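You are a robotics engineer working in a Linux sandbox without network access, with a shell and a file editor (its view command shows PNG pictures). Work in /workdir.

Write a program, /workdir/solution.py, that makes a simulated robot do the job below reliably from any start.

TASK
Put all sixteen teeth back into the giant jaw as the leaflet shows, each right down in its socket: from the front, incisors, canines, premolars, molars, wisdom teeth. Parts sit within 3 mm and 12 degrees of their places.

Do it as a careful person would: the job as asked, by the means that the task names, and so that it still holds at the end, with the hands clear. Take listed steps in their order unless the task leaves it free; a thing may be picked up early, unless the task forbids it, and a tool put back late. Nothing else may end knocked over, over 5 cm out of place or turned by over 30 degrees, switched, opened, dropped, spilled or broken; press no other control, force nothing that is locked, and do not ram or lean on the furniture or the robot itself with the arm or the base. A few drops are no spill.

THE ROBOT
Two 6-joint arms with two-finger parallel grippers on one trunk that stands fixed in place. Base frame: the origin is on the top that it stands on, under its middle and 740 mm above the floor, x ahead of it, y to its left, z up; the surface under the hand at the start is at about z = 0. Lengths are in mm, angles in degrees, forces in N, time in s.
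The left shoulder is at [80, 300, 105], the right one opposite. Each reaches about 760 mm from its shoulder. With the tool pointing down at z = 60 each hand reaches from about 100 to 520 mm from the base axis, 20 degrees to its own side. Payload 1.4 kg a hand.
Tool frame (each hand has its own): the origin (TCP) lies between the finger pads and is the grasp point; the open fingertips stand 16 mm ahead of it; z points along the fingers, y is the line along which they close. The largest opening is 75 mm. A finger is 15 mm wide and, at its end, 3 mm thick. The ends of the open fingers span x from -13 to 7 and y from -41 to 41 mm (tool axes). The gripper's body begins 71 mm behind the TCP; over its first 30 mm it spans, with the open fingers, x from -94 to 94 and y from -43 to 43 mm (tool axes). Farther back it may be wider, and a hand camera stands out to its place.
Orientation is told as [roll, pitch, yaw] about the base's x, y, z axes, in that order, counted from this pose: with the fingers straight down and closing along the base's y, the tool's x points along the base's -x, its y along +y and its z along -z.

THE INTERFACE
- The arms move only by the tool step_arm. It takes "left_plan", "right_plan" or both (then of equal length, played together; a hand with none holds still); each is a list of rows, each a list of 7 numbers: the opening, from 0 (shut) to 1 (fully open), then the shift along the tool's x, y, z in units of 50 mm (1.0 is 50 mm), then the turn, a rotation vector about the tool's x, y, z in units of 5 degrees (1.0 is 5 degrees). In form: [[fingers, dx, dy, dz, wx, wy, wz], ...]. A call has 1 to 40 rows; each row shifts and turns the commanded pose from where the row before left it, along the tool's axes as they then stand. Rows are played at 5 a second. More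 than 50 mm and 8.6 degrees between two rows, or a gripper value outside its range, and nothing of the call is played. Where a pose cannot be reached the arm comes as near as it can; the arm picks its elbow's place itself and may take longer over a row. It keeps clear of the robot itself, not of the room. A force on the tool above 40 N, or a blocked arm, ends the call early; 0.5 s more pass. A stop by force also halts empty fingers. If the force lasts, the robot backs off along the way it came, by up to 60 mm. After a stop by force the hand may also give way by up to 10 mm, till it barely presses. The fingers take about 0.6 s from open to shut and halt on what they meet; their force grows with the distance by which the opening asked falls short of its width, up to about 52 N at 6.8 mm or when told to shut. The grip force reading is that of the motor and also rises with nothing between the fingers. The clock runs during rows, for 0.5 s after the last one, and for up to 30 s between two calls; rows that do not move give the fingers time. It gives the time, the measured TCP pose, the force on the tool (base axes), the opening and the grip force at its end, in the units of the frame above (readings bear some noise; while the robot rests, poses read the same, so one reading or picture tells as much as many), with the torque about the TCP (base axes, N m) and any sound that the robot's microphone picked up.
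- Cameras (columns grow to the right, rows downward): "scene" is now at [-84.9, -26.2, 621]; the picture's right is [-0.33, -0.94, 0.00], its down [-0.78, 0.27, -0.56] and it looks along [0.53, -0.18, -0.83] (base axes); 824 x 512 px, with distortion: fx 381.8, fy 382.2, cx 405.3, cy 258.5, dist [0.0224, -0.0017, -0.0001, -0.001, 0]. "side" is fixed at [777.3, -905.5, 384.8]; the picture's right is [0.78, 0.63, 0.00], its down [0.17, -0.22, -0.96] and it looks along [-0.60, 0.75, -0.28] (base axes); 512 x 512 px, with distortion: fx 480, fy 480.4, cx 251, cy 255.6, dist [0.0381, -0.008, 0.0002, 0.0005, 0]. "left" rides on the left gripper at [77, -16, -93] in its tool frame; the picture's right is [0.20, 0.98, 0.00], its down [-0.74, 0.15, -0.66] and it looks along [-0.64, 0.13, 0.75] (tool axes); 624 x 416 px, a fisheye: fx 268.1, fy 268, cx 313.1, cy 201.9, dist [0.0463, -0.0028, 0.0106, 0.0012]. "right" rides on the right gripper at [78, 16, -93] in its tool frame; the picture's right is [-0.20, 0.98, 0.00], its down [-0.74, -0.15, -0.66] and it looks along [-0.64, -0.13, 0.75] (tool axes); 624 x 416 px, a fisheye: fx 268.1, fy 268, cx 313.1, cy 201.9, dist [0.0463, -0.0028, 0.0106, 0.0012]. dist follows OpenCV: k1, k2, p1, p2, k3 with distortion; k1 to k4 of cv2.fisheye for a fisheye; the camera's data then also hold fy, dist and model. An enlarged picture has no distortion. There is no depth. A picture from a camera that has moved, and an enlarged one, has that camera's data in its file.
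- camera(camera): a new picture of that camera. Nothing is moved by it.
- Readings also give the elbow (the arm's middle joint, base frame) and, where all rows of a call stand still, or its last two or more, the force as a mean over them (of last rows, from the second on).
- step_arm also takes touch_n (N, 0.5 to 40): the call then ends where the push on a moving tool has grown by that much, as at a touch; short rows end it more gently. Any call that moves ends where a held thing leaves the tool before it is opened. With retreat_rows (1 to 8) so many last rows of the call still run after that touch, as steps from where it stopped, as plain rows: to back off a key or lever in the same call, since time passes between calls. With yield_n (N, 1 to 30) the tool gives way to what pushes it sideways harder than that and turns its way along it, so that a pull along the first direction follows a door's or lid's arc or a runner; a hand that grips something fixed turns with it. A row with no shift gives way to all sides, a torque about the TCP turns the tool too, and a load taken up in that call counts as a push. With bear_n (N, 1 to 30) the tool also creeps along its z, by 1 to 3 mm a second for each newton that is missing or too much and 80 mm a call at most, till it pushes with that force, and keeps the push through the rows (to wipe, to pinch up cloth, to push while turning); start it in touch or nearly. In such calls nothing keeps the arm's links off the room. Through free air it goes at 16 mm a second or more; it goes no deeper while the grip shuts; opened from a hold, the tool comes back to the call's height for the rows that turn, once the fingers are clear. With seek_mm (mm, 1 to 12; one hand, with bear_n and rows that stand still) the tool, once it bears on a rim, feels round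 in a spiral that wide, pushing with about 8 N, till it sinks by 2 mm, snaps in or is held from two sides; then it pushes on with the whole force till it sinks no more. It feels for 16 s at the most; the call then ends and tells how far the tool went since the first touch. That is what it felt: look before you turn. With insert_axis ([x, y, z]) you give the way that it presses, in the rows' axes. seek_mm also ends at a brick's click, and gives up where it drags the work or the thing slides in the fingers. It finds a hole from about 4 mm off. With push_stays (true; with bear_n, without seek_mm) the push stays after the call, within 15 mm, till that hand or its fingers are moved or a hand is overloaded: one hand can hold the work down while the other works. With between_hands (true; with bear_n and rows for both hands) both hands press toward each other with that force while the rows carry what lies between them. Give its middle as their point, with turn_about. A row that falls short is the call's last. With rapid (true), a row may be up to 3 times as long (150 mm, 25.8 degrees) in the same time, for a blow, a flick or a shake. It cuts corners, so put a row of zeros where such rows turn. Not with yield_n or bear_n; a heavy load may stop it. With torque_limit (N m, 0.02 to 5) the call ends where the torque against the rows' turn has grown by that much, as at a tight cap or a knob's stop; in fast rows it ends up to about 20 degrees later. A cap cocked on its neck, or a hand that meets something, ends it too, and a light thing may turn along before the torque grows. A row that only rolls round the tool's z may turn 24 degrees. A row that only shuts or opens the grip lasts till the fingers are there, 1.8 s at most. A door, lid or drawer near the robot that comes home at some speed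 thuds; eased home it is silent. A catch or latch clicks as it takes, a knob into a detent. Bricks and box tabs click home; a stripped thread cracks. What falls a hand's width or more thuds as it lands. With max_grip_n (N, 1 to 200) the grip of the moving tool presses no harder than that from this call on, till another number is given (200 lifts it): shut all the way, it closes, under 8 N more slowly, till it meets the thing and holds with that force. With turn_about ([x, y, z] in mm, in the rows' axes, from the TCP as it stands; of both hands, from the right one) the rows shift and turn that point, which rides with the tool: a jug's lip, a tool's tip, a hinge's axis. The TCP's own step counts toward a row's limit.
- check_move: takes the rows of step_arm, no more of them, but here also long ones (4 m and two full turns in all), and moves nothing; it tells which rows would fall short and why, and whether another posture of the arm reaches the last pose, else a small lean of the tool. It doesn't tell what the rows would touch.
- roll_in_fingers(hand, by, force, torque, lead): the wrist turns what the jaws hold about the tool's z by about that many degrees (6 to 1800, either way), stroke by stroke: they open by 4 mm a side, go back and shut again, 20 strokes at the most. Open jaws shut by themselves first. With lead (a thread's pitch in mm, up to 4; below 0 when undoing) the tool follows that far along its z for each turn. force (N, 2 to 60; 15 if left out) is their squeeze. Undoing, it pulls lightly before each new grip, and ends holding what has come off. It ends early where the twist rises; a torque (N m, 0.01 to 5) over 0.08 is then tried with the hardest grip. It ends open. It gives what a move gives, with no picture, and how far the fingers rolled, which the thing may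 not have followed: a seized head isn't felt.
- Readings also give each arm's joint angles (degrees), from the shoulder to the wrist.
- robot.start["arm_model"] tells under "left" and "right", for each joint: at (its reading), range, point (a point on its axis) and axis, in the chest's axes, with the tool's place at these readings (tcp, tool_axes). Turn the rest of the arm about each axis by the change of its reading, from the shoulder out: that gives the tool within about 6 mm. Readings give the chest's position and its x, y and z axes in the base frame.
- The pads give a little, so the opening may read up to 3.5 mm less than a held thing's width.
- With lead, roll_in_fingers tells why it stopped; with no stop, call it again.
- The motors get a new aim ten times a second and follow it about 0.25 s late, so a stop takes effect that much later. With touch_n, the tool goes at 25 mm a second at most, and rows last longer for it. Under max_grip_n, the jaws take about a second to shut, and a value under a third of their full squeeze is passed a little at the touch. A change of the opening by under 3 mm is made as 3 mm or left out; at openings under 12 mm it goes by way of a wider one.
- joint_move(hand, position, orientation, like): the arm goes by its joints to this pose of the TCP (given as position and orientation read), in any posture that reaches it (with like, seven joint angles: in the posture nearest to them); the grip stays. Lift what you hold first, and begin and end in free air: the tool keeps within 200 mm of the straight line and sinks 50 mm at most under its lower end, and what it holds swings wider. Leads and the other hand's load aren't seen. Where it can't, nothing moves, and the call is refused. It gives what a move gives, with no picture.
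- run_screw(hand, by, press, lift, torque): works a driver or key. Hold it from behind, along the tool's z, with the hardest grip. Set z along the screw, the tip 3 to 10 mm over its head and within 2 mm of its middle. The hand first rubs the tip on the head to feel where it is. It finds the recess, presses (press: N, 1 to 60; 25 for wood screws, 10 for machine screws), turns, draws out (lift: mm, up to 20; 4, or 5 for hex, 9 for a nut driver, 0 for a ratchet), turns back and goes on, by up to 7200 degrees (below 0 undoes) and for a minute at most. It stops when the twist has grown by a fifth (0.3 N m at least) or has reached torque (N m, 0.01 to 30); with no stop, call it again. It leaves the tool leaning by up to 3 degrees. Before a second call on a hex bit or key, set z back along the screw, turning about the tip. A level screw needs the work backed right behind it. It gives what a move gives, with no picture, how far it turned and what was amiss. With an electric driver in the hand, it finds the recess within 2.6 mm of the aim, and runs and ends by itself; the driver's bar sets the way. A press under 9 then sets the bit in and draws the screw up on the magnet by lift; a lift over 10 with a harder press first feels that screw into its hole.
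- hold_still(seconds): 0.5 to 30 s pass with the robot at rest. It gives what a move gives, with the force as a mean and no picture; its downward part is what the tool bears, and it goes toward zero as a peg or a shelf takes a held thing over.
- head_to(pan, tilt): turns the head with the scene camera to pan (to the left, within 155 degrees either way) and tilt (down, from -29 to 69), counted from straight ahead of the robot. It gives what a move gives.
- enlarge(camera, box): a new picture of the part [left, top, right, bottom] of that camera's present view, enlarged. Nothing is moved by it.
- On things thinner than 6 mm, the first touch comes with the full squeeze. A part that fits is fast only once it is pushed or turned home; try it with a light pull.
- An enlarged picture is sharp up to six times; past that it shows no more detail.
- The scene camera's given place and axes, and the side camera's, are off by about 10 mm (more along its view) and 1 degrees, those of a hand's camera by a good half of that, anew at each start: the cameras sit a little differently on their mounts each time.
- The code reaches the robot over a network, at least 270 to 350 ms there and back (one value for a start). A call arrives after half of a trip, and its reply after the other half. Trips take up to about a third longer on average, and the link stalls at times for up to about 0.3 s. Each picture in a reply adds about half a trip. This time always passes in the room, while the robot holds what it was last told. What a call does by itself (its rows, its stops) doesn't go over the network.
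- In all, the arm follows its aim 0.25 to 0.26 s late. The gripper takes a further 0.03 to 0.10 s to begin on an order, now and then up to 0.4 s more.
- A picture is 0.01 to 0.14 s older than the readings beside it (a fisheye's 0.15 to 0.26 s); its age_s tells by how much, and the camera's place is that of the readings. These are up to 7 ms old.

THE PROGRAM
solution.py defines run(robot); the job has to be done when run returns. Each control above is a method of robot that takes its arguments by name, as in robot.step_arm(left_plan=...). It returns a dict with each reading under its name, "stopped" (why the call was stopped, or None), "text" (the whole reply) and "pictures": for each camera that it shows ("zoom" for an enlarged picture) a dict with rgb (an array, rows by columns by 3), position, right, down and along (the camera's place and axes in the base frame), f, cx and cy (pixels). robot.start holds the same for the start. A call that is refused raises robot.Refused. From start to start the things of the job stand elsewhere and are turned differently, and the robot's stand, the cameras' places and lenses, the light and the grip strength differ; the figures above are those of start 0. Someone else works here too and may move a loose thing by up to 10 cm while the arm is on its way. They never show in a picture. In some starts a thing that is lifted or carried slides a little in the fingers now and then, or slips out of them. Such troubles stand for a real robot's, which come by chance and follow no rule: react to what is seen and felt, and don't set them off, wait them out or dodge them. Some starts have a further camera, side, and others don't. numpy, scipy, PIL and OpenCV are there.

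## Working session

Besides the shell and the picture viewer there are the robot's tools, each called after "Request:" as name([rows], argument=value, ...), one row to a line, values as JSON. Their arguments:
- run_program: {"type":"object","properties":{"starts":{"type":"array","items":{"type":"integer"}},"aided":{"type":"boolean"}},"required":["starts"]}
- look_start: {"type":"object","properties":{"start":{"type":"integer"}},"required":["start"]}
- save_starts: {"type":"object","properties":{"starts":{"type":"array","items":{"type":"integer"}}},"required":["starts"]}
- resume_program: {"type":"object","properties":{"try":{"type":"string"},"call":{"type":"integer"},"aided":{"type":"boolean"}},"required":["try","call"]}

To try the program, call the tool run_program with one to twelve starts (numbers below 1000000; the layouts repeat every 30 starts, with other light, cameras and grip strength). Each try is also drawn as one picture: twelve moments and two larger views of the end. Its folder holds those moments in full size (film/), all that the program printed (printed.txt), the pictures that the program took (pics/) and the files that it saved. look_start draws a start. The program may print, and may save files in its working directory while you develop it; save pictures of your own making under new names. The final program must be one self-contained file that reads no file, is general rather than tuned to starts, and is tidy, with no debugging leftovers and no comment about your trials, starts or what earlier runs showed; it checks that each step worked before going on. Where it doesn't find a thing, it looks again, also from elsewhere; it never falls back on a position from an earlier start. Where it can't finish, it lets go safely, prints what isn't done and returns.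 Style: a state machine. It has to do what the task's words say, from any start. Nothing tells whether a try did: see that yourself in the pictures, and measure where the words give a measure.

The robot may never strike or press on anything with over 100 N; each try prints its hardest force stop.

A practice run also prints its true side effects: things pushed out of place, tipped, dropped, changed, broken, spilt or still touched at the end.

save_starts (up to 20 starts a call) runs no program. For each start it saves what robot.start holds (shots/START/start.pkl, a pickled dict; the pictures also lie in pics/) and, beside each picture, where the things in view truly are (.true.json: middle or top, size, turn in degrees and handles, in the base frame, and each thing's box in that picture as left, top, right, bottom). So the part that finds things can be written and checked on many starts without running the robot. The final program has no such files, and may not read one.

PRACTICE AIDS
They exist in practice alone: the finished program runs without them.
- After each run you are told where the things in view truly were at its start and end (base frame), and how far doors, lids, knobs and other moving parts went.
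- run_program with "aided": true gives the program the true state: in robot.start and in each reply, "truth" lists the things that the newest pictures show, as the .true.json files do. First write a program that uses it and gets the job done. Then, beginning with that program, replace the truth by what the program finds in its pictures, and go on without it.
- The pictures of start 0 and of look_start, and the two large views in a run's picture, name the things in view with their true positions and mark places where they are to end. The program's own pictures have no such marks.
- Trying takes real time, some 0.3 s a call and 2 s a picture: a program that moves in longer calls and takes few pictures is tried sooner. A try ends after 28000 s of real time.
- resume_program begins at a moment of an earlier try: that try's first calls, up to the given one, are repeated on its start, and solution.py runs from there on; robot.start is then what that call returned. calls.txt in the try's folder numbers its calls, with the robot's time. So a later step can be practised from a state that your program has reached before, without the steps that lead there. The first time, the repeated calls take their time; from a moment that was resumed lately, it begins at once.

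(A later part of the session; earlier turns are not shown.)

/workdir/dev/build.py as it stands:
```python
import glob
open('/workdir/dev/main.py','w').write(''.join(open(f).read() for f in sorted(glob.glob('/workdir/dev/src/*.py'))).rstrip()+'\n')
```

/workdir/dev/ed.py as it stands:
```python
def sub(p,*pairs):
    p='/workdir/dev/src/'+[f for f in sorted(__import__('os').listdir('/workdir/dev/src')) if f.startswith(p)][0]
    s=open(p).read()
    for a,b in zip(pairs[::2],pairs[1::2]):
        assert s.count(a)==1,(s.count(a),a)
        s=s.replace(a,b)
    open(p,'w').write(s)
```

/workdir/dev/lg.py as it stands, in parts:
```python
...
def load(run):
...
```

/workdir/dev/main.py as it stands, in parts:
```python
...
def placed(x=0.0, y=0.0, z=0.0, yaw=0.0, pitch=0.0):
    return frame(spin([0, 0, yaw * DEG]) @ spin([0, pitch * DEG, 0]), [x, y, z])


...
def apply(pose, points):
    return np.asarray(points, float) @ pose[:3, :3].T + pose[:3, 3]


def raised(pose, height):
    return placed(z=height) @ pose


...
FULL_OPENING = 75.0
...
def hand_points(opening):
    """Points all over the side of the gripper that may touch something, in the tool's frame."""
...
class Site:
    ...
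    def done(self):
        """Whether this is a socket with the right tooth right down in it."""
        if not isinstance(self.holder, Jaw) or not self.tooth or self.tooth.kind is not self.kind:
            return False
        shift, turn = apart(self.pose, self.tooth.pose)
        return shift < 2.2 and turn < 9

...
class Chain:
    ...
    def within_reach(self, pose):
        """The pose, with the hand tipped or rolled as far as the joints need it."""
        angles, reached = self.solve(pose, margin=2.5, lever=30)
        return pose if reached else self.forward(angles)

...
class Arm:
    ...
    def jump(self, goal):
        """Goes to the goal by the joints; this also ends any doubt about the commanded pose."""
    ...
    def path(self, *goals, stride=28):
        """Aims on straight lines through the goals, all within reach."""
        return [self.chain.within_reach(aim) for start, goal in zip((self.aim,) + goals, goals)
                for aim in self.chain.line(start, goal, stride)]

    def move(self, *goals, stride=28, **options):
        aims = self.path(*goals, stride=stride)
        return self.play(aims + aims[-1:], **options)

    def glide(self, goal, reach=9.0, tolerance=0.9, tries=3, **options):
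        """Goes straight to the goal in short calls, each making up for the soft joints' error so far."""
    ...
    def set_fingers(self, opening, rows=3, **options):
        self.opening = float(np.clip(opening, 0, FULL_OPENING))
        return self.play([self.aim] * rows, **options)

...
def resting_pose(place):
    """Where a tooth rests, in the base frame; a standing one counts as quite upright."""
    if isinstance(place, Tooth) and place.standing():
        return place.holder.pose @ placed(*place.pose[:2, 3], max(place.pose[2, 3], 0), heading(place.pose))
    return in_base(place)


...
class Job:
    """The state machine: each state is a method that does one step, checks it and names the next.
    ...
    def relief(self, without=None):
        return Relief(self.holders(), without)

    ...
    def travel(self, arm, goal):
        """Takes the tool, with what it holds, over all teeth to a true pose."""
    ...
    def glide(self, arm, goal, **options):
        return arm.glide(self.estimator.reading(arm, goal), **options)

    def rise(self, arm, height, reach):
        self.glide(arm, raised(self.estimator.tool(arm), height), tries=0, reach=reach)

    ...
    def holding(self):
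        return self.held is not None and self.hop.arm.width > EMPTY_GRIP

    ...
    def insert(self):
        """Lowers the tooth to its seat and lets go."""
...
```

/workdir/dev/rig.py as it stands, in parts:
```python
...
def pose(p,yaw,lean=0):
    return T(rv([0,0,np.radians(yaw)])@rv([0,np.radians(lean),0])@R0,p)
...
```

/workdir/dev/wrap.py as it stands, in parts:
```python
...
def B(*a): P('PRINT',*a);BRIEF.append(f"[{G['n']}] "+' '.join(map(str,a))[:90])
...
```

```bash
cd /workdir/runs; for r in 021_start0 021_start1 021_start2; do echo == $r; grep -B14 PUSHED $r/log.txt | grep -E "play|PUSHED" | cut -c1-130 | awk 'NR%2==1 || /PUSHED/' | tail -16; done
```

```text
== 021_start0
[  95  180.4]       play r 5 pos [ 269.8 -319.7   36.1] lag [-2.1 11.6  0.5] F [-0.5, 4.8, 1.0] w 0.0 14.1 
[  97  184.5]       play r 5 pos [ 269.3 -322.3   35.8] lag [-4.4 45.  -2.2] F [-0.4, 13.9, -2.5] w 0.0 13.4 
[  99  188.1]       play r 5 pos [ 268.4 -324.4   35.8] lag [-7.5 71.3 -5.8] F [0.5, 21.2, -5.8] w 0.0 13.8 
[ 101  193.6]       play r 5 pos [ 267.8 -324.7   40.8] lag [-9.9 35.8  1. ] F [1.1, 10.7, -1.4] w 0.0 13.8 
[ 103  197.3]       play r 5 pos [ 267.7 -326.2   40.6] lag [-11.6  61.5   4.1] F [1.6, 14.7, 3.8] w 0.0 13.8 
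[ 105  204.8]       play r 12 pos [ 270.2 -328.5  108.6] lag [ 0.1 -2.1 -1.9] F [0.7, -0.4, -1.1] w 0.0 14.4 
[ 105  204.8] PRINT PUSHED 2 (268, -300) (268, -385)
[ 201  373.4]       play l 7 pos [235.6 108.5  78.5] lag [ 0.6 -0.3  3. ] F [-0.6, 0.4, 0.7] w 0.0 40.7 
[ 203  377.8]       play l 7 pos [234.  110.1  34.4] lag [-0.6 -0.6  2.6] F [-0.2, 0.3, 1.2] w 0.0 39.9 
[ 205  381.6]       play l 6 pos [236.2 111.3  35.5] lag [-28.7   2.    4. ] F [-6.7, -1.7, 1.2] w 0.0 40.6 
[ 207  385.3]       play l 6 pos [235.9 111.   36.1] lag [-21.3   4.4   6.7] F [-1.5, 0.8, 4.2] w 0.0 39.9 
[ 209  390.2]       play l 12 pos [245.  104.7  59.4] lag [-0.4 -0.4 -3.1] F [0.9, -0.6, 0.2] w 0.0 39.6 
[ 210  393.4] PRINT PUSHED 5 (235, 112) (268, 112)
== 021_start1
[  74  157.8]       play l 5 pos [271.3  -7.6  44.4] lag [ -2.1 -46.2  14.1] F [-3.5, -9.3, -0.6] w 0.0 37.9 
[  76  161.5]       play l 5 pos [271.2  -6.7  44.4] lag [ -0.3 -69.5  17.9] F [-3.7, -17.0, 0.1] w 0.0 37.6 
[  78  169.8]       play l 13 pos [274.3  -5.1 112.1] lag [ 3.7  0.2 -0.3] F [1.2, -0.7, 0.4] w 0.0 37.7 
[  78  169.8] PRINT PUSHED 1 (268, -20) (268, 75)
[ 178  345.9]       play r 15 pos [ 237.  -432.5  100.1] lag [-1.   2.5  2.1] F [-1.0, 0.5, -0.2] w 0.0 20.5 
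[ 180  350.4]       play r 7 pos [ 238.5 -435.8   57.5] lag [-1.2  0.   1.9] F [0.0, -0.5, 0.3] w 0.0 20.8 
[ 182  354.5]       play r 5 pos [ 239.5 -434.2   38.8] lag [-13.9   1.5   5.8] F [-3.9, -0.3, 4.2] w 0.0 21.4 
[ 184  358.8]       play r 6 pos [ 239.5 -434.9   39.2] lag [-18.6   2.4   9.8] F [-1.6, 0.7, 8.2] w 0.0 20.7 
[ 186  363.5]       play r 11 pos [ 246.3 -439.7   60.1] lag [-2.4 -2.  -1.8] F [0.9, 0.3, 0.1] w 0.0 21.0 
[ 187  367.0] PRINT PUSHED 4 (235, -432) (262, -432)
[ 347  637.0]       play r 5 pos [ 264.6 -279.    48.2] lag [-4.   0.  -1.1] F [-0.5, 0.3, 0.3] w 0.0 34.0 
[ 349  640.7]       play r 5 pos [ 266.5 -252.1   47.9] lag [-3.   0.2 -3.6] F [-0.6, -1.1, 1.2] w 0.0 34.3 
[ 351  644.8]       play r 7 pos [ 265.5 -248.4   49.1] lag [ -3.  -30.3  -2.3] F [-0.9, -9.7, 1.2] w 0.0 33.6 
[ 353  648.1]       play r 3 pos [ 265.  -248.8   49.4] lag [ -3.8 -23.   -0.5] F [1.5, -5.6, 3.6] w 0.0 34.0 
[ 355  654.2]       play r 11 pos [ 265.4 -246.3  117.7] lag [-1.4  0.9 -5.3] F [0.8, 0.6, 0.2] w 0.0 34.3 
[ 355  654.2] PRINT PUSHED 9 (262, -290) (262, -225)
== 021_start2
[ 120  224.8]       play r 7 pos [ 228.9 -375.1   36.4] lag [ 0.7 -1.   3.1] F [-0.3, 0.2, 0.9] w 0.0 29.9 
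[ 122  228.7]       play r 6 pos [ 237.9 -374.2   37. ] lag [-21.5   0.9   3.1] F [-4.2, -1.7, 0.0] w 0.0 29.7 
[ 124  232.4]       play r 5 pos [ 239.7 -374.    39.1] lag [-51.7   4.5   7.4] F [-9.8, -0.8, 0.8] w 0.0 29.9 
[ 126  236.7]       play r 4 pos [ 239.  -374.3   38.9] lag [-32.9   5.1  10.2] F [-3.4, -0.4, 5.1] w 0.0 30.0 
[ 128  241.9]       play r 14 pos [ 246.7 -382.5   59.7] lag [-1.5 -1.5 -1.9] F [-0.6, 0.8, -0.7] w 0.0 29.4 
[ 129  245.3] PRINT PUSHED 3 (235, -380) (290, -380)
[ 232  414.5]       play r 8 pos [ 177.3 -162.    75.2] lag [-1.5 -2.2  2.2] F [-0.2, -0.5, 0.5] w 0.0 8.3 
[ 234  418.5]       play r 4 pos [ 179.1 -161.5   51.1] lag [-11.3  -2.9   4.5] F [-4.6, 0.6, 1.2] w 0.0 8.6 
[ 236  422.1]       play r 4 pos [ 179.  -162.3   56. ] lag [-41.   -5.5  14.1] F [-9.2, 2.1, 6.5] w 0.0 7.8 
[ 238  426.2]       play r 5 pos [ 179.2 -162.6   54.3] lag [-32.8  -7.9  16.6] F [-7.5, 0.0, 11.6] w 0.0 7.7 
[ 240  432.8]       play r 12 pos [ 179.8 -160.3  119.7] lag [-0.7 -1.4 -0.5] F [0.3, 0.0, 0.3] w 0.0 8.3 
[ 240  432.8] PRINT PUSHED 6 (185, -160) (218, -160)
```

```bash
cd /workdir/runs; grep -E "^\[ (57[5-9]|58[0-9]|59[0-9]|60[0-3]) " 021_start2/log.txt | cut -c1-200
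```

```text
[ 575  993.7]    fit_held: sup 0.77 n 76 d [ 0.09 -0.11  0.11 -0.19 -0.43 -0.04] sd [0.3 0.4 0.3 0.4 0.7 0.4] -> [0.2 0.1 0.2 0.3 0.4 0.4] 0.0s
[ 575  993.7]    fit_held: sup 0.78 n 76 d [ 0.3  -0.09  0.27 -0.47 -0.73 -0.44] sd [1.2 0.6 1.  1.8 3.  1.8] -> [0.5 0.1 0.3 0.4 0.6 1.3] 0.1s
[ 575  993.7]    fit_held: sup 0.79 n 76 d [ 0.42 -0.1   0.36 -0.47 -0.72 -0.83] sd [3.7 1.  3.  4.  9.  4. ] -> [0.6 0.1 0.4 0.4 0.6 1.7] 0.1s
[ 575  993.7]    fit_held: sup 0.79 n 76 d [ 0.46 -0.11  0.39 -0.46 -0.7  -0.77] sd [ 7.9  1.   6.   4.  22.   4. ] -> [0.6 0.1 0.4 0.4 0.6 1.7] 0.1s
[ 575  993.7]    locate: sup 0.97 n 163 d [ 0.55  0.17  0.21 -0.01 -0.15 -0.15] sd [1.3 1.2 1.2 0.3 0.3 0.3] -> [0.5 0.2 0.7 0.3 0.2 0.1] 0.1s
[ 576  996.3]       play r 4 pos [369.  -71.6 120.5] lag [-1.5  0.8  2.8] F [0.4, 0.4, 0.6] w 25.5 21.8 
[ 577  997.9]       play r 4 pos [370.7 -71.  111.1] lag [-1.9  1.1  4.5] F [0.0, 0.6, -0.3] w 25.5 21.3 
[ 578  999.7]       play r 5 pos [372.3 -72.1 100.4] lag [-0.8  0.6  5.9] F [-0.6, -0.2, -0.5] w 25.5 21.8 
[ 578  999.7]     glide 3 calls, off [ 0.9 -0.5  1.9] 0.5 
[ 579  999.7]    fit_held: sup 0.79 n 76 d [ 0.1  -0.    0.06 -0.1  -0.29 -0.02] sd [0.3 0.4 0.3 0.4 0.7 0.4] -> [0.2 0.1 0.2 0.3 0.4 0.4] 0.0s
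[ 579  999.7]    fit_held: sup 0.80 n 76 d [ 0.36 -0.02  0.27 -0.24 -0.44 -0.23] sd [1.2 0.6 1.  1.8 3.  1.8] -> [0.5 0.1 0.3 0.4 0.6 1.3] 0.1s
[ 579  999.7]    fit_held: sup 0.80 n 75 d [ 0.57 -0.05  0.41 -0.21 -0.42 -0.3 ] sd [3.7 1.  3.  4.  9.  4. ] -> [0.6 0.1 0.4 0.4 0.6 1.7] 0.1s
[ 579  999.7]    fit_held: sup 0.80 n 75 d [ 0.6  -0.06  0.43 -0.2  -0.39 -0.37] sd [ 7.9  1.   6.   4.  22.   4. ] -> [0.6 0.1 0.4 0.4 0.6 1.7] 0.1s
[ 579  999.7]    locate: sup 0.92 n 225 d [ 0.06  0.31  0.06 -0.02  0.07  0.02] sd [0.8 0.6 0.9 0.3 0.2 0.2] -> [0.4 0.1 0.6 0.3 0.2 0.1] 0.2s
[ 579  999.7] align -> insert 1.1s held vs plan [ 0.96 -0.03 -3.6  -0.64 -1.78  0.07] w 25.5 TRUE wisdo [377.0, -68.0, 76.0] yaw -172.0 tilt 1 foot 53.0 off [-0.4   1.17 32.02 -0.33  0.07 -0.44]
[ 580 1002.0]       play r 3 pos [370.9 -72.2  95.4] lag [-2.   0.2  5.6] F [-0.4, 0.5, 0.4] w 25.5 20.6 
[ 581 1003.5]       play r 3 pos [371.7 -72.1  91.2] lag [-1.9 -0.1  6.1] F [0.7, -0.4, -0.2] w 25.5 21.1 
[ 582 1004.9]       play r 3 pos [372.1 -71.5  85.7] lag [-1.5 -0.1  5.7] F [-0.8, -0.3, -0.3] w 25.5 21.2 
[ 583 1006.3]       play r 3 pos [371.7 -71.1  80.4] lag [-1.3 -0.1  5. ] F [-0.9, -1.0, 0.0] w 25.5 21.7 
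[ 584 1007.5]       play r 2 pos [371.5 -70.5  80.5] lag [-1.4  0.6  4.5] F [-0.5, -0.6, -1.5] w 25.5 21.3 
[ 585 1008.7]       play r 2 pos [371.5 -70.5  80.1] lag [-1.4  1.1  3.6] F [-1.7, -1.4, -1.2] w 25.5 21.5 
[ 586 1009.9]       play r 2 pos [371.6 -70.8  80.6] lag [-1.3  1.3  3.3] F [1.9, 1.2, 1.4] w 25.5 21.0 
[ 586 1009.9]     glide 7 calls, off [ 0.1  0.3 -0.6] 0.1 
[ 587 1011.3]       play r 3 pos [371.3 -70.5  79.2] lag [-1.5  1.7  7.9] F [-1.9, -1.1, 2.1] w 25.5 21.5 
[ 588 1012.9]       play r 4 pos [371.6 -71.8  78.7] lag [-1.5  0.9 16.5] F [-2.0, 0.0, 7.7] w 25.5 21.0 
[ 589 1014.3]       play r 3 pos [371.5 -71.9  78.4] lag [-1.5  0.3 21.7] F [-1.7, -1.0, 9.6] w 25.5 21.7 
[ 589 1014.3]     glide 3 calls, off [-0.1 -0.8  9.7] 0.8 
[ 590 1016.3]       play r 6 pos [370.8 -71.5  82.7] lag [-0.9  0.4  7.3] F [-1.6, -0.5, 0.5] w 25.5 21.1 
[ 590 1016.3] PRINT Trouble: the wisdom tooth did not go in
[ 591 1018.1]       play r 5 pos [370.1 -72.   94.7] lag [-1.5  0.   3.6] F [0.5, -2.0, -1.5] w 25.5 21.5 
[ 592 1020.1]       play r 6 pos [371.8 -71.2 114.1] lag [-0.2  0.6  4.7] F [-1.3, 0.0, -1.2] w 25.5 21.2 
[ 592 1020.1]     glide 2 calls, off [ 1.2  0.5 -0. ] 0.6 
[ 593 1020.1]    fit_held: sup 0.82 n 173 d [ 0.13  0.05  0.09 -0.05  0.25 -0.17] sd [ 4.1  1.9  3.   8.  12.  19.7] -> [0.5 0.1 0.3 0.4 0.5 1.4] 0.1s
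[ 593 1020.1]    fit_held: sup 0.67 n 172 d [ -3.12   3.6   -3.52  -0.27  -1.31 -35.34] sd [ 3.2  3.2  3.  10.2 10.2 19.7] -> [0.5 0.2 0.3 0.4 0.5 2. ] 0.1s
[ 593 1020.1]    fit_held: sup 0.59 n 173 d [ 0.38  3.16 -2.25 -0.38 -0.32  6.59] sd [ 1.9  4.1  3.  12.   8.  19.7] -> [0.2 0.5 0.4 0.6 0.4 2.6] 0.1s
[ 593 1020.1]    fit_held: sup 0.62 n 172 d [  6.12   4.96  -5.48  -2.73   0.52 -38.06] sd [ 3.2  3.2  3.  10.2 10.2 19.7] -> [0.2 0.5 0.3 0.5 0.5 2.9] 0.1s
[ 593 1020.1] recover -> replan 0.5s 
[ 593 1020.1] replan -> carry 1.8s =========== wisdom tooth [345. 147.  34.] -> Site [375. -60.  46.] slant 0 right turn -180 lean 27
[ 594 1024.4]       play r 4 pos [371.6 -70.8 131.5] lag [0.2 0.5 3.3] F [0.0, -1.0, -1.3] w 25.5 20.5 
[ 594 1024.4] carry -> align 0.0s 
[ 595 1024.4]    fit_held: sup 0.78 n 76 d [-0.02 -0.04 -0.01 -0.14  0.06 -0.03] sd [0.3 0.4 0.3 0.4 0.7 0.4] -> [0.2 0.1 0.2 0.3 0.4 0.4] 0.0s
[ 595 1024.4]    fit_held: sup 0.78 n 76 d [-0.   -0.02 -0.01 -0.3   0.11 -0.22] sd [1.2 0.6 1.  1.8 3.  1.8] -> [0.5 0.1 0.3 0.4 0.6 1.3] 0.1s
[ 595 1024.4]    fit_held: sup 0.78 n 76 d [ 0.01 -0.02  0.   -0.29  0.12 -0.47] sd [3.7 1.  3.  4.  9.  4. ] -> [0.6 0.1 0.4 0.4 0.6 1.7] 0.1s
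[ 595 1024.4]    fit_held: sup 0.78 n 76 d [ 0.02 -0.02  0.01 -0.29  0.13 -0.41] sd [ 7.9  1.   6.   4.  22.   4. ] -> [0.6 0.1 0.4 0.4 0.6 1.7] 0.1s
[ 595 1024.4]    locate: sup 0.97 n 161 d [-0.32  0.89 -0.31  0.16 -0.    0.07] sd [0.9 0.9 0.9 0.3 0.3 0.2] -> [0.5 0.2 0.7 0.3 0.2 0.1] 0.1s
[ 596 1027.0]       play r 4 pos [371.2 -71.4 121.6] lag [ 0.  -0.3  4.4] F [-0.1, -0.3, 0.3] w 25.5 20.9 
[ 597 1028.8]       play r 5 pos [369.8 -70.2 110.4] lag [-1.3  0.3  5.3] F [0.4, -0.1, 0.9] w 25.5 21.3 
[ 598 1030.4]       play r 4 pos [371.3 -71.2  98.7] lag [-0.7 -0.5  5.5] F [-1.9, -0.9, -1.6] w 25.5 21.4 
[ 598 1030.4]     glide 3 calls, off [ 0.3 -0.7  0.6] 0.3 
[ 599 1030.4]    fit_held: sup 0.77 n 72 d [ 0.01 -0.01  0.02 -0.07  0.01 -0.02] sd [0.3 0.4 0.3 0.4 0.7 0.4] -> [0.2 0.1 0.2 0.3 0.5 0.4] 0.0s
[ 599 1030.4]    fit_held: sup 0.77 n 72 d [ 0.11 -0.02  0.09 -0.13  0.05 -0.12] sd [1.2 0.6 1.  1.8 3.  1.8] -> [0.5 0.1 0.3 0.4 0.7 1.3] 0.1s
[ 599 1030.4]    fit_held: sup 0.77 n 72 d [ 0.15 -0.02  0.11 -0.13  0.04 -0.43] sd [3.7 1.  3.  4.  9.  4. ] -> [0.6 0.1 0.4 0.4 0.7 1.6] 0.1s
[ 599 1030.4]    fit_held: sup 0.77 n 71 d [ 0.22 -0.03  0.16 -0.13  0.1  -0.16] sd [ 7.9  1.   6.   4.  22.   4. ] -> [0.6 0.1 0.4 0.4 0.7 1.7] 0.1s
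[ 599 1030.4]    locate: sup 0.94 n 216 d [ 0.71 -0.68  0.15 -0.01  0.06 -0.07] sd [0.7 0.6 0.8 0.3 0.2 0.2] -> [0.4 0.1 0.5 0.3 0.2 0.1] 0.2s
[ 599 1030.4] align -> insert 1.0s held vs plan [-0.01 -0.05  0.   -0.21  0.07 -0.04] w 25.5 TRUE wisdo [376.0, -67.0, 75.0] yaw -171.0 tilt 1 foot 51.0 off [ 0.81  0.1  30.54  0.09  0.24  0.2 ]
[ 600 1032.8]       play r 3 pos [372.4 -70.2  93.5] lag [0.2 0.4 6.1] F [-0.3, -0.3, -0.4] w 25.5 21.4 
[ 601 1034.2]       play r 3 pos [371.6 -70.7  88.2] lag [-0.2  0.8  7.2] F [0.1, 0.0, -0.4] w 25.5 21.5 
[ 602 1035.6]       play r 3 pos [372.  -71.4  81.7] lag [-0.1  0.6  7.4] F [0.0, 0.5, 1.7] w 25.5 21.2 
[ 602 1035.6]     glide 3 calls, off [ 0.  -0.1  0.6] 0.1 
[ 603 1037.0]       play r 3 pos [371.7 -71.7  76.8] lag [-0.4  0.3  6.8] F [-0.1, -0.4, 0.0] w 25.5 21.7 
```

```bash
cd /workdir/dev; cat > /tmp/t.py <<'EOF'
import pickle,numpy as np,sys
L=pickle.load(open('/workdir/runs/020_start6/log.pkl','rb'))
n=-1;last=None
for name,k,r in L:
    if name=='match':continue
    n+=1
    if 740<n<880 and r.get('truth'):
        T=r['truth']
        ms=sorted([(t['name'][:5],t['centre']) for t in T if -262<t['centre'][1]<-200 and t['centre'][0]>290 and t['centre'][2]>40])
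        if ms and ms!=last: print(n,name,ms);last=ms
EOF
python /tmp/t.py | cut -c1-200
```

```text
741 enlarge [('molar', [308.0, -238.0, 45.0]), ('molar', [343.0, -247.0, 45.0])]
835 step_arm [('molar', [314.0, -219.0, 45.0]), ('molar', [350.0, -226.0, 45.0])]
```

```bash
cd /workdir/dev; cat > /tmp/e2.py <<'EOF'
from ed import sub
sub('h', '''    def travel(self, arm, goal):
        """Takes the tool, with what it holds, over all teeth to a true pose."""
''', '''    def travel(self, arm, goal, opening=0.0):
        """Takes the tool, with what it holds, over all teeth to a true pose; the fingers move only once they are up."""
''',
'''hand_points(arm.opening)
        start =''', '''hand_points(opening)
        start =''',
'''        stopped = arm.move(up, over, down) if arm.aim_known else arm.move(up, over) or 'aim unknown'
        if stopped:
            arm.set_fingers(arm.opening, rows=5)
        if stopped and (self.held is None or self.holding()):
            stopped = arm.jump(arm.chain.within_reach(raised(over, 10))) or arm.move(down)
''', '''        stopped = arm.move(up) if opening != arm.opening and ends[0][2, 3] > start[2, 3] else None
        if not stopped:
            arm.opening = opening
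            stopped = arm.move(up, over, down) if arm.aim_known else arm.move(up, over) or 'aim unknown'
        if stopped:
            arm.set_fingers(arm.opening, rows=5)
        if stopped and (self.held is None or self.holding()):
            stopped = arm.jump(arm.chain.within_reach(raised(over, 10))) or arm.set_fingers(opening) or arm.move(down)
''',
'''        arm.opening, relief = FULL_OPENING, self.relief()
''', '''        relief = self.relief()
''',
'''                break
        self.travel(arm, pose)
''', '''                break
        self.travel(arm, pose, FULL_OPENING)
''',
'''        arm.opening, planned = self.hop.opening, resting_pose(tooth)
        self.travel(arm, raised(planned @ self.hop.grip, tooth.kind.height + 6))
''', '''        planned = resting_pose(tooth)
        self.travel(arm, raised(planned @ self.hop.grip, tooth.kind.height + 6), self.hop.opening)
''')
EOF
PYTHONPATH=/workdir/dev python /tmp/e2.py; python build.py; grep -n "travel(" main.py
cat > x_push.py <<'EOF'
import sys; sys.path.insert(0,'/workdir/dev')
import wrap, numpy as np, os
def hook(m):
    seed=int(os.getcwd().split('start')[-1])
    oa=m.Job.approach;done=set()
    plans={0:{2:(0,(335,-296),75)},1:{7:(1,(335,-24),75)},2:{4:(0,(335,-296),54)},3:{11:(0,(335,-296),64)}}[seed%4]
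    def approach(s):
        n=sum(site.done() for site in s.jaw.sites)
        if n in plans and n not in done:
            done.add(n);i,a,w=plans[n];arm=s.arms[i]
            a=m.apply(s.jaw.pose,[a[0]-300,a[1]+160,0])
            P=lambda p,z:m.placed(p[0],p[1],z+16,0,-10)@m.DOWNWARD
            s.travel(arm,P(a,80),10.0)
            s.glide(arm,P(a,18),tries=1,reach=30,touch_n=14)
            for ww in np.arange(30,w+1,8):arm.set_fingers(ww,rows=4)
            arm.set_fingers(w,rows=4)
            arm.set_fingers(10,rows=4)
            s.rise(arm,70,40)
            wrap.B('PUSHED',n,w)
        return oa(s)
    approach.__name__='approach';m.Job.approach=approach;m.MOST_TROUBLES=16
def run(robot): wrap.run(robot,hook)
EOF
cp x_push.py ../solution.py
```

```text
1300:    def travel(self, arm, goal, opening=0.0):
1340:        self.travel(arm, pose, FULL_OPENING)
1578:        self.travel(arm, raised(planned @ self.hop.grip, tooth.kind.height + 6), self.hop.opening)
1632:        self.travel(self.hop.arm, self.over_seat(ROOT + tallest + HEADROOM))
```

Request:
run_program(starts=[4,5,6,7], aided=true)

```text
start 4: the program ran to its end; ended at 1110 s after 641 calls; force stops 0; side effects: none; picture: runs/022_start4/film.png
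truly, at the start (base frame, mm): premolar tooth middle [287.0, 196.0, 32.0], turned -90.0 degrees; incisor tooth middle [287.0, 140.0, 34.0], turned -90.0 degrees; molar tooth middle [287.0, 84.0, 31.0], turned -90.0 degrees; canine tooth middle [287.0, 28.0, 37.0], turned -90.0 degrees; molar tooth middle [353.0, 196.0, 31.0], turned -90.0 degrees; wisdom tooth middle [353.0, 140.0, 30.0], turned -90.0 degrees; incisor tooth middle [353.0, 84.0, 34.0], turned -90.0 degrees; premolar tooth middle [353.0, 28.0, 32.0], turned -90.0 degrees; incisor tooth middle [287.0, -348.0, 34.0], turned -90.0 degrees; molar tooth middle [287.0, -404.0, 31.0], turned -90.0 degrees; premolar tooth middle [287.0, -460.0, 32.0], turned -90.0 degrees; incisor tooth middle [287.0, -516.0, 34.0], turned -90.0 degrees; wisdom tooth middle [353.0, -348.0, 30.0], turned -90.0 degrees; premolar tooth middle [353.0, -404.0, 32.0], turned -90.0 degrees; canine tooth middle [353.0, -460.0, 37.0], turned -90.0 degrees; molar tooth middle [353.0, -516.0, 31.0], turned -90.0 degrees
truly, at the end (base frame, mm): premolar tooth middle [272.0, -68.0, 46.0], turned -152.0 degrees; incisor tooth middle [224.0, -113.0, 48.0], turned -107.0 degrees; molar tooth middle [299.0, -55.0, 45.0], turned -156.0 degrees; canine tooth middle [234.0, -95.0, 51.0], turned -131.0 degrees; molar tooth middle [333.0, -43.0, 45.0], turned -161.0 degrees; wisdom tooth middle [365.0, -33.0, 44.0], turned -168.0 degrees; incisor tooth middle [221.0, -133.0, 48.0], turned -92.0 degrees; premolar tooth middle [252.0, -80.0, 46.0], turned -146.0 degrees; incisor tooth middle [224.0, -152.0, 48.0], turned -77.0 degrees; molar tooth middle [316.0, -212.0, 45.0], turned -10.0 degrees; premolar tooth middle [264.0, -197.0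, 46.0], turned -22.0 degrees; incisor tooth middle [231.0, -171.0, 48.0], turned -60.0 degrees; wisdom tooth middle [384.0, -219.0, 44.0], turned -1.0 degrees; premolar tooth middle [287.0, -205.0, 46.0], turned -16.0 degrees; canine tooth middle [245.0, -186.0, 51.0], turned -37.0 degrees; molar tooth middle [352.0, -216.0, 45.0], turned -5.0 degrees
[105] PUSHED 2 75
[641] All sixteen teeth sit in the jaw.
2 notes; real 942s

start 5: the program ran to its end; ended at 1214 s after 681 calls; force stops 0; side effects: none; picture: runs/022_start5/film.png
truly, at the start (base frame, mm): premolar tooth middle [287.0, 196.0, 32.0], turned -90.0 degrees; incisor tooth middle [287.0, 140.0, 34.0], turned -90.0 degrees; molar tooth middle [287.0, 84.0, 31.0], turned -90.0 degrees; canine tooth middle [287.0, 28.0, 37.0], turned -90.0 degrees; molar tooth middle [353.0, 196.0, 31.0], turned -90.0 degrees; wisdom tooth middle [353.0, 140.0, 30.0], turned -90.0 degrees; incisor tooth middle [353.0, 84.0, 34.0], turned -90.0 degrees; premolar tooth middle [353.0, 28.0, 32.0], turned -90.0 degrees; incisor tooth middle [287.0, -348.0, 34.0], turned -90.0 degrees; molar tooth middle [287.0, -404.0, 31.0], turned -90.0 degrees; premolar tooth middle [287.0, -460.0, 32.0], turned -90.0 degrees; incisor tooth middle [287.0, -516.0, 34.0], turned -90.0 degrees; wisdom tooth middle [353.0, -348.0, 30.0], turned -90.0 degrees; premolar tooth middle [353.0, -404.0, 32.0], turned -90.0 degrees; canine tooth middle [353.0, -460.0, 37.0], turned -90.0 degrees; molar tooth middle [353.0, -516.0, 31.0], turned -90.0 degrees
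truly, at the end (base frame, mm): premolar tooth middle [283.0, -120.0, 46.0], turned -161.0 degrees; incisor tooth middle [229.0, -157.0, 48.0], turned -117.0 degrees; molar tooth middle [312.0, -113.0, 45.0], turned -167.0 degrees; canine tooth middle [243.0, -141.0, 51.0], turned -141.0 degrees; molar tooth middle [348.0, -105.0, 45.0], turned -171.0 degrees; wisdom tooth middle [381.0, -102.0, 44.0], turned -177.0 degrees; incisor tooth middle [223.0, -175.0, 48.0], turned -100.0 degrees; premolar tooth middle [262.0, -129.0, 46.0], turned -156.0 degrees; incisor tooth middle [221.0, -195.0, 48.0], turned -87.0 degrees; molar tooth middle [303.0, -270.0, 45.0], turned -21.0 degrees; premolar tooth middle [254.0, -246.0, 46.0], turned -35.0 degrees; incisor tooth middle [225.0, -214.0, 48.0], turned -71.0 degrees; wisdom tooth middle [369.0, -288.0, 44.0], turned -11.0 degrees; premolar tooth middle [274.0, -258.0, 46.0], turned -26.0 degrees; canine tooth middle [236.0, -231.0, 51.0], turned -50.0 degrees; molar tooth middle [337.0, -281.0, 45.0], turned -16.0 degrees
[254] PUSHED 7 75
[681] All sixteen teeth sit in the jaw.
2 notes; real 1033s

start 6: the program ran to its end; ended at 1086 s after 621 calls; force stops 0; side effects: none; picture: runs/022_start6/film.png
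truly, at the start (base frame, mm): premolar tooth middle [287.0, 196.0, 32.0], turned -90.0 degrees; incisor tooth middle [287.0, 140.0, 34.0], turned -90.0 degrees; molar tooth middle [287.0, 84.0, 31.0], turned -90.0 degrees; canine tooth middle [287.0, 28.0, 37.0], turned -90.0 degrees; molar tooth middle [353.0, 196.0, 31.0], turned -90.0 degrees; wisdom tooth middle [353.0, 140.0, 30.0], turned -90.0 degrees; incisor tooth middle [353.0, 84.0, 34.0], turned -90.0 degrees; premolar tooth middle [353.0, 28.0, 32.0], turned -90.0 degrees; incisor tooth middle [287.0, -348.0, 34.0], turned -90.0 degrees; molar tooth middle [287.0, -404.0, 31.0], turned -90.0 degrees; premolar tooth middle [287.0, -460.0, 32.0], turned -90.0 degrees; incisor tooth middle [287.0, -516.0, 34.0], turned -90.0 degrees; wisdom tooth middle [353.0, -348.0, 30.0], turned -90.0 degrees; premolar tooth middle [353.0, -404.0, 32.0], turned -90.0 degrees; canine tooth middle [353.0, -460.0, 37.0], turned -90.0 degrees; molar tooth middle [353.0, -516.0, 31.0], turned -90.0 degrees
truly, at the end (base frame, mm): premolar tooth middle [278.0, -83.0, 46.0], turned -155.0 degrees; incisor tooth middle [223.0, -145.0, 48.0], turned -94.0 degrees; molar tooth middle [306.0, -72.0, 45.0], turned -160.0 degrees; canine tooth middle [238.0, -108.0, 51.0], turned -135.0 degrees; molar tooth middle [339.0, -62.0, 45.0], turned -165.0 degrees; wisdom tooth middle [372.0, -55.0, 44.0], turned -169.0 degrees; incisor tooth middle [227.0, -126.0, 48.0], turned -111.0 degrees; premolar tooth middle [257.0, -95.0, 46.0], turned -150.0 degrees; incisor tooth middle [223.0, -165.0, 48.0], turned -81.0 degrees; molar tooth middle [312.0, -230.0, 45.0], turned -14.0 degrees; premolar tooth middle [262.0, -212.0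, 46.0], turned -26.0 degrees; incisor tooth middle [230.0, -183.0, 48.0], turned -65.0 degrees; wisdom tooth middle [380.0, -241.0, 44.0], turned -5.0 degrees; premolar tooth middle [283.0, -221.0, 46.0], turned -20.0 degrees; canine tooth middle [242.0, -199.0, 51.0], turned -41.0 degrees; molar tooth middle [347.0, -236.0, 45.0], turned -9.0 degrees
[162] PUSHED 4 54
[621] All sixteen teeth sit in the jaw.
2 notes; real 897s

start 7: the program ran to its end; ended at 1051 s after 598 calls; force stops 0; side effects: none; picture: runs/022_start7/film.png
truly, at the start (base frame, mm): premolar tooth middle [287.0, 196.0, 32.0], turned -90.0 degrees; incisor tooth middle [287.0, 140.0, 34.0], turned -90.0 degrees; molar tooth middle [287.0, 84.0, 31.0], turned -90.0 degrees; canine tooth middle [287.0, 28.0, 37.0], turned -90.0 degrees; molar tooth middle [353.0, 196.0, 31.0], turned -90.0 degrees; wisdom tooth middle [353.0, 140.0, 30.0], turned -90.0 degrees; incisor tooth middle [353.0, 84.0, 34.0], turned -90.0 degrees; premolar tooth middle [353.0, 28.0, 32.0], turned -90.0 degrees; incisor tooth middle [287.0, -348.0, 34.0], turned -90.0 degrees; molar tooth middle [287.0, -404.0, 31.0], turned -90.0 degrees; premolar tooth middle [287.0, -460.0, 32.0], turned -90.0 degrees; incisor tooth middle [287.0, -516.0, 34.0], turned -90.0 degrees; wisdom tooth middle [353.0, -348.0, 30.0], turned -90.0 degrees; premolar tooth middle [353.0, -404.0, 32.0], turned -90.0 degrees; canine tooth middle [353.0, -460.0, 37.0], turned -90.0 degrees; molar tooth middle [353.0, -516.0, 31.0], turned -90.0 degrees
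truly, at the end (base frame, mm): premolar tooth middle [274.0, -77.0, 46.0], turned -153.0 degrees; incisor tooth middle [222.0, -140.0, 48.0], turned -91.0 degrees; molar tooth middle [302.0, -64.0, 45.0], turned -158.0 degrees; canine tooth middle [237.0, -103.0, 51.0], turned -134.0 degrees; molar tooth middle [335.0, -53.0, 45.0], turned -163.0 degrees; wisdom tooth middle [369.0, -45.0, 44.0], turned -167.0 degrees; incisor tooth middle [226.0, -121.0, 48.0], turned -110.0 degrees; premolar tooth middle [254.0, -88.0, 46.0], turned -149.0 degrees; incisor tooth middle [224.0, -159.0, 48.0], turned -79.0 degrees; molar tooth middle [313.0, -221.0, 45.0], turned -14.0 degrees; premolar tooth middle [263.0, -205.0, 46.0], turned -21.0 degrees; incisor tooth middle [230.0, -177.0, 48.0], turned -63.0 degrees; wisdom tooth middle [382.0, -231.0, 44.0], turned -3.0 degrees; premolar tooth middle [285.0, -213.0, 46.0], turned -20.0 degrees; canine tooth middle [243.0, -193.0, 51.0], turned -37.0 degrees; molar tooth middle [350.0, -227.0, 45.0], turned -4.0 degrees
[405] PUSHED 11 64
[598] All sixteen teeth sit in the jaw.
2 notes; real 892s
```

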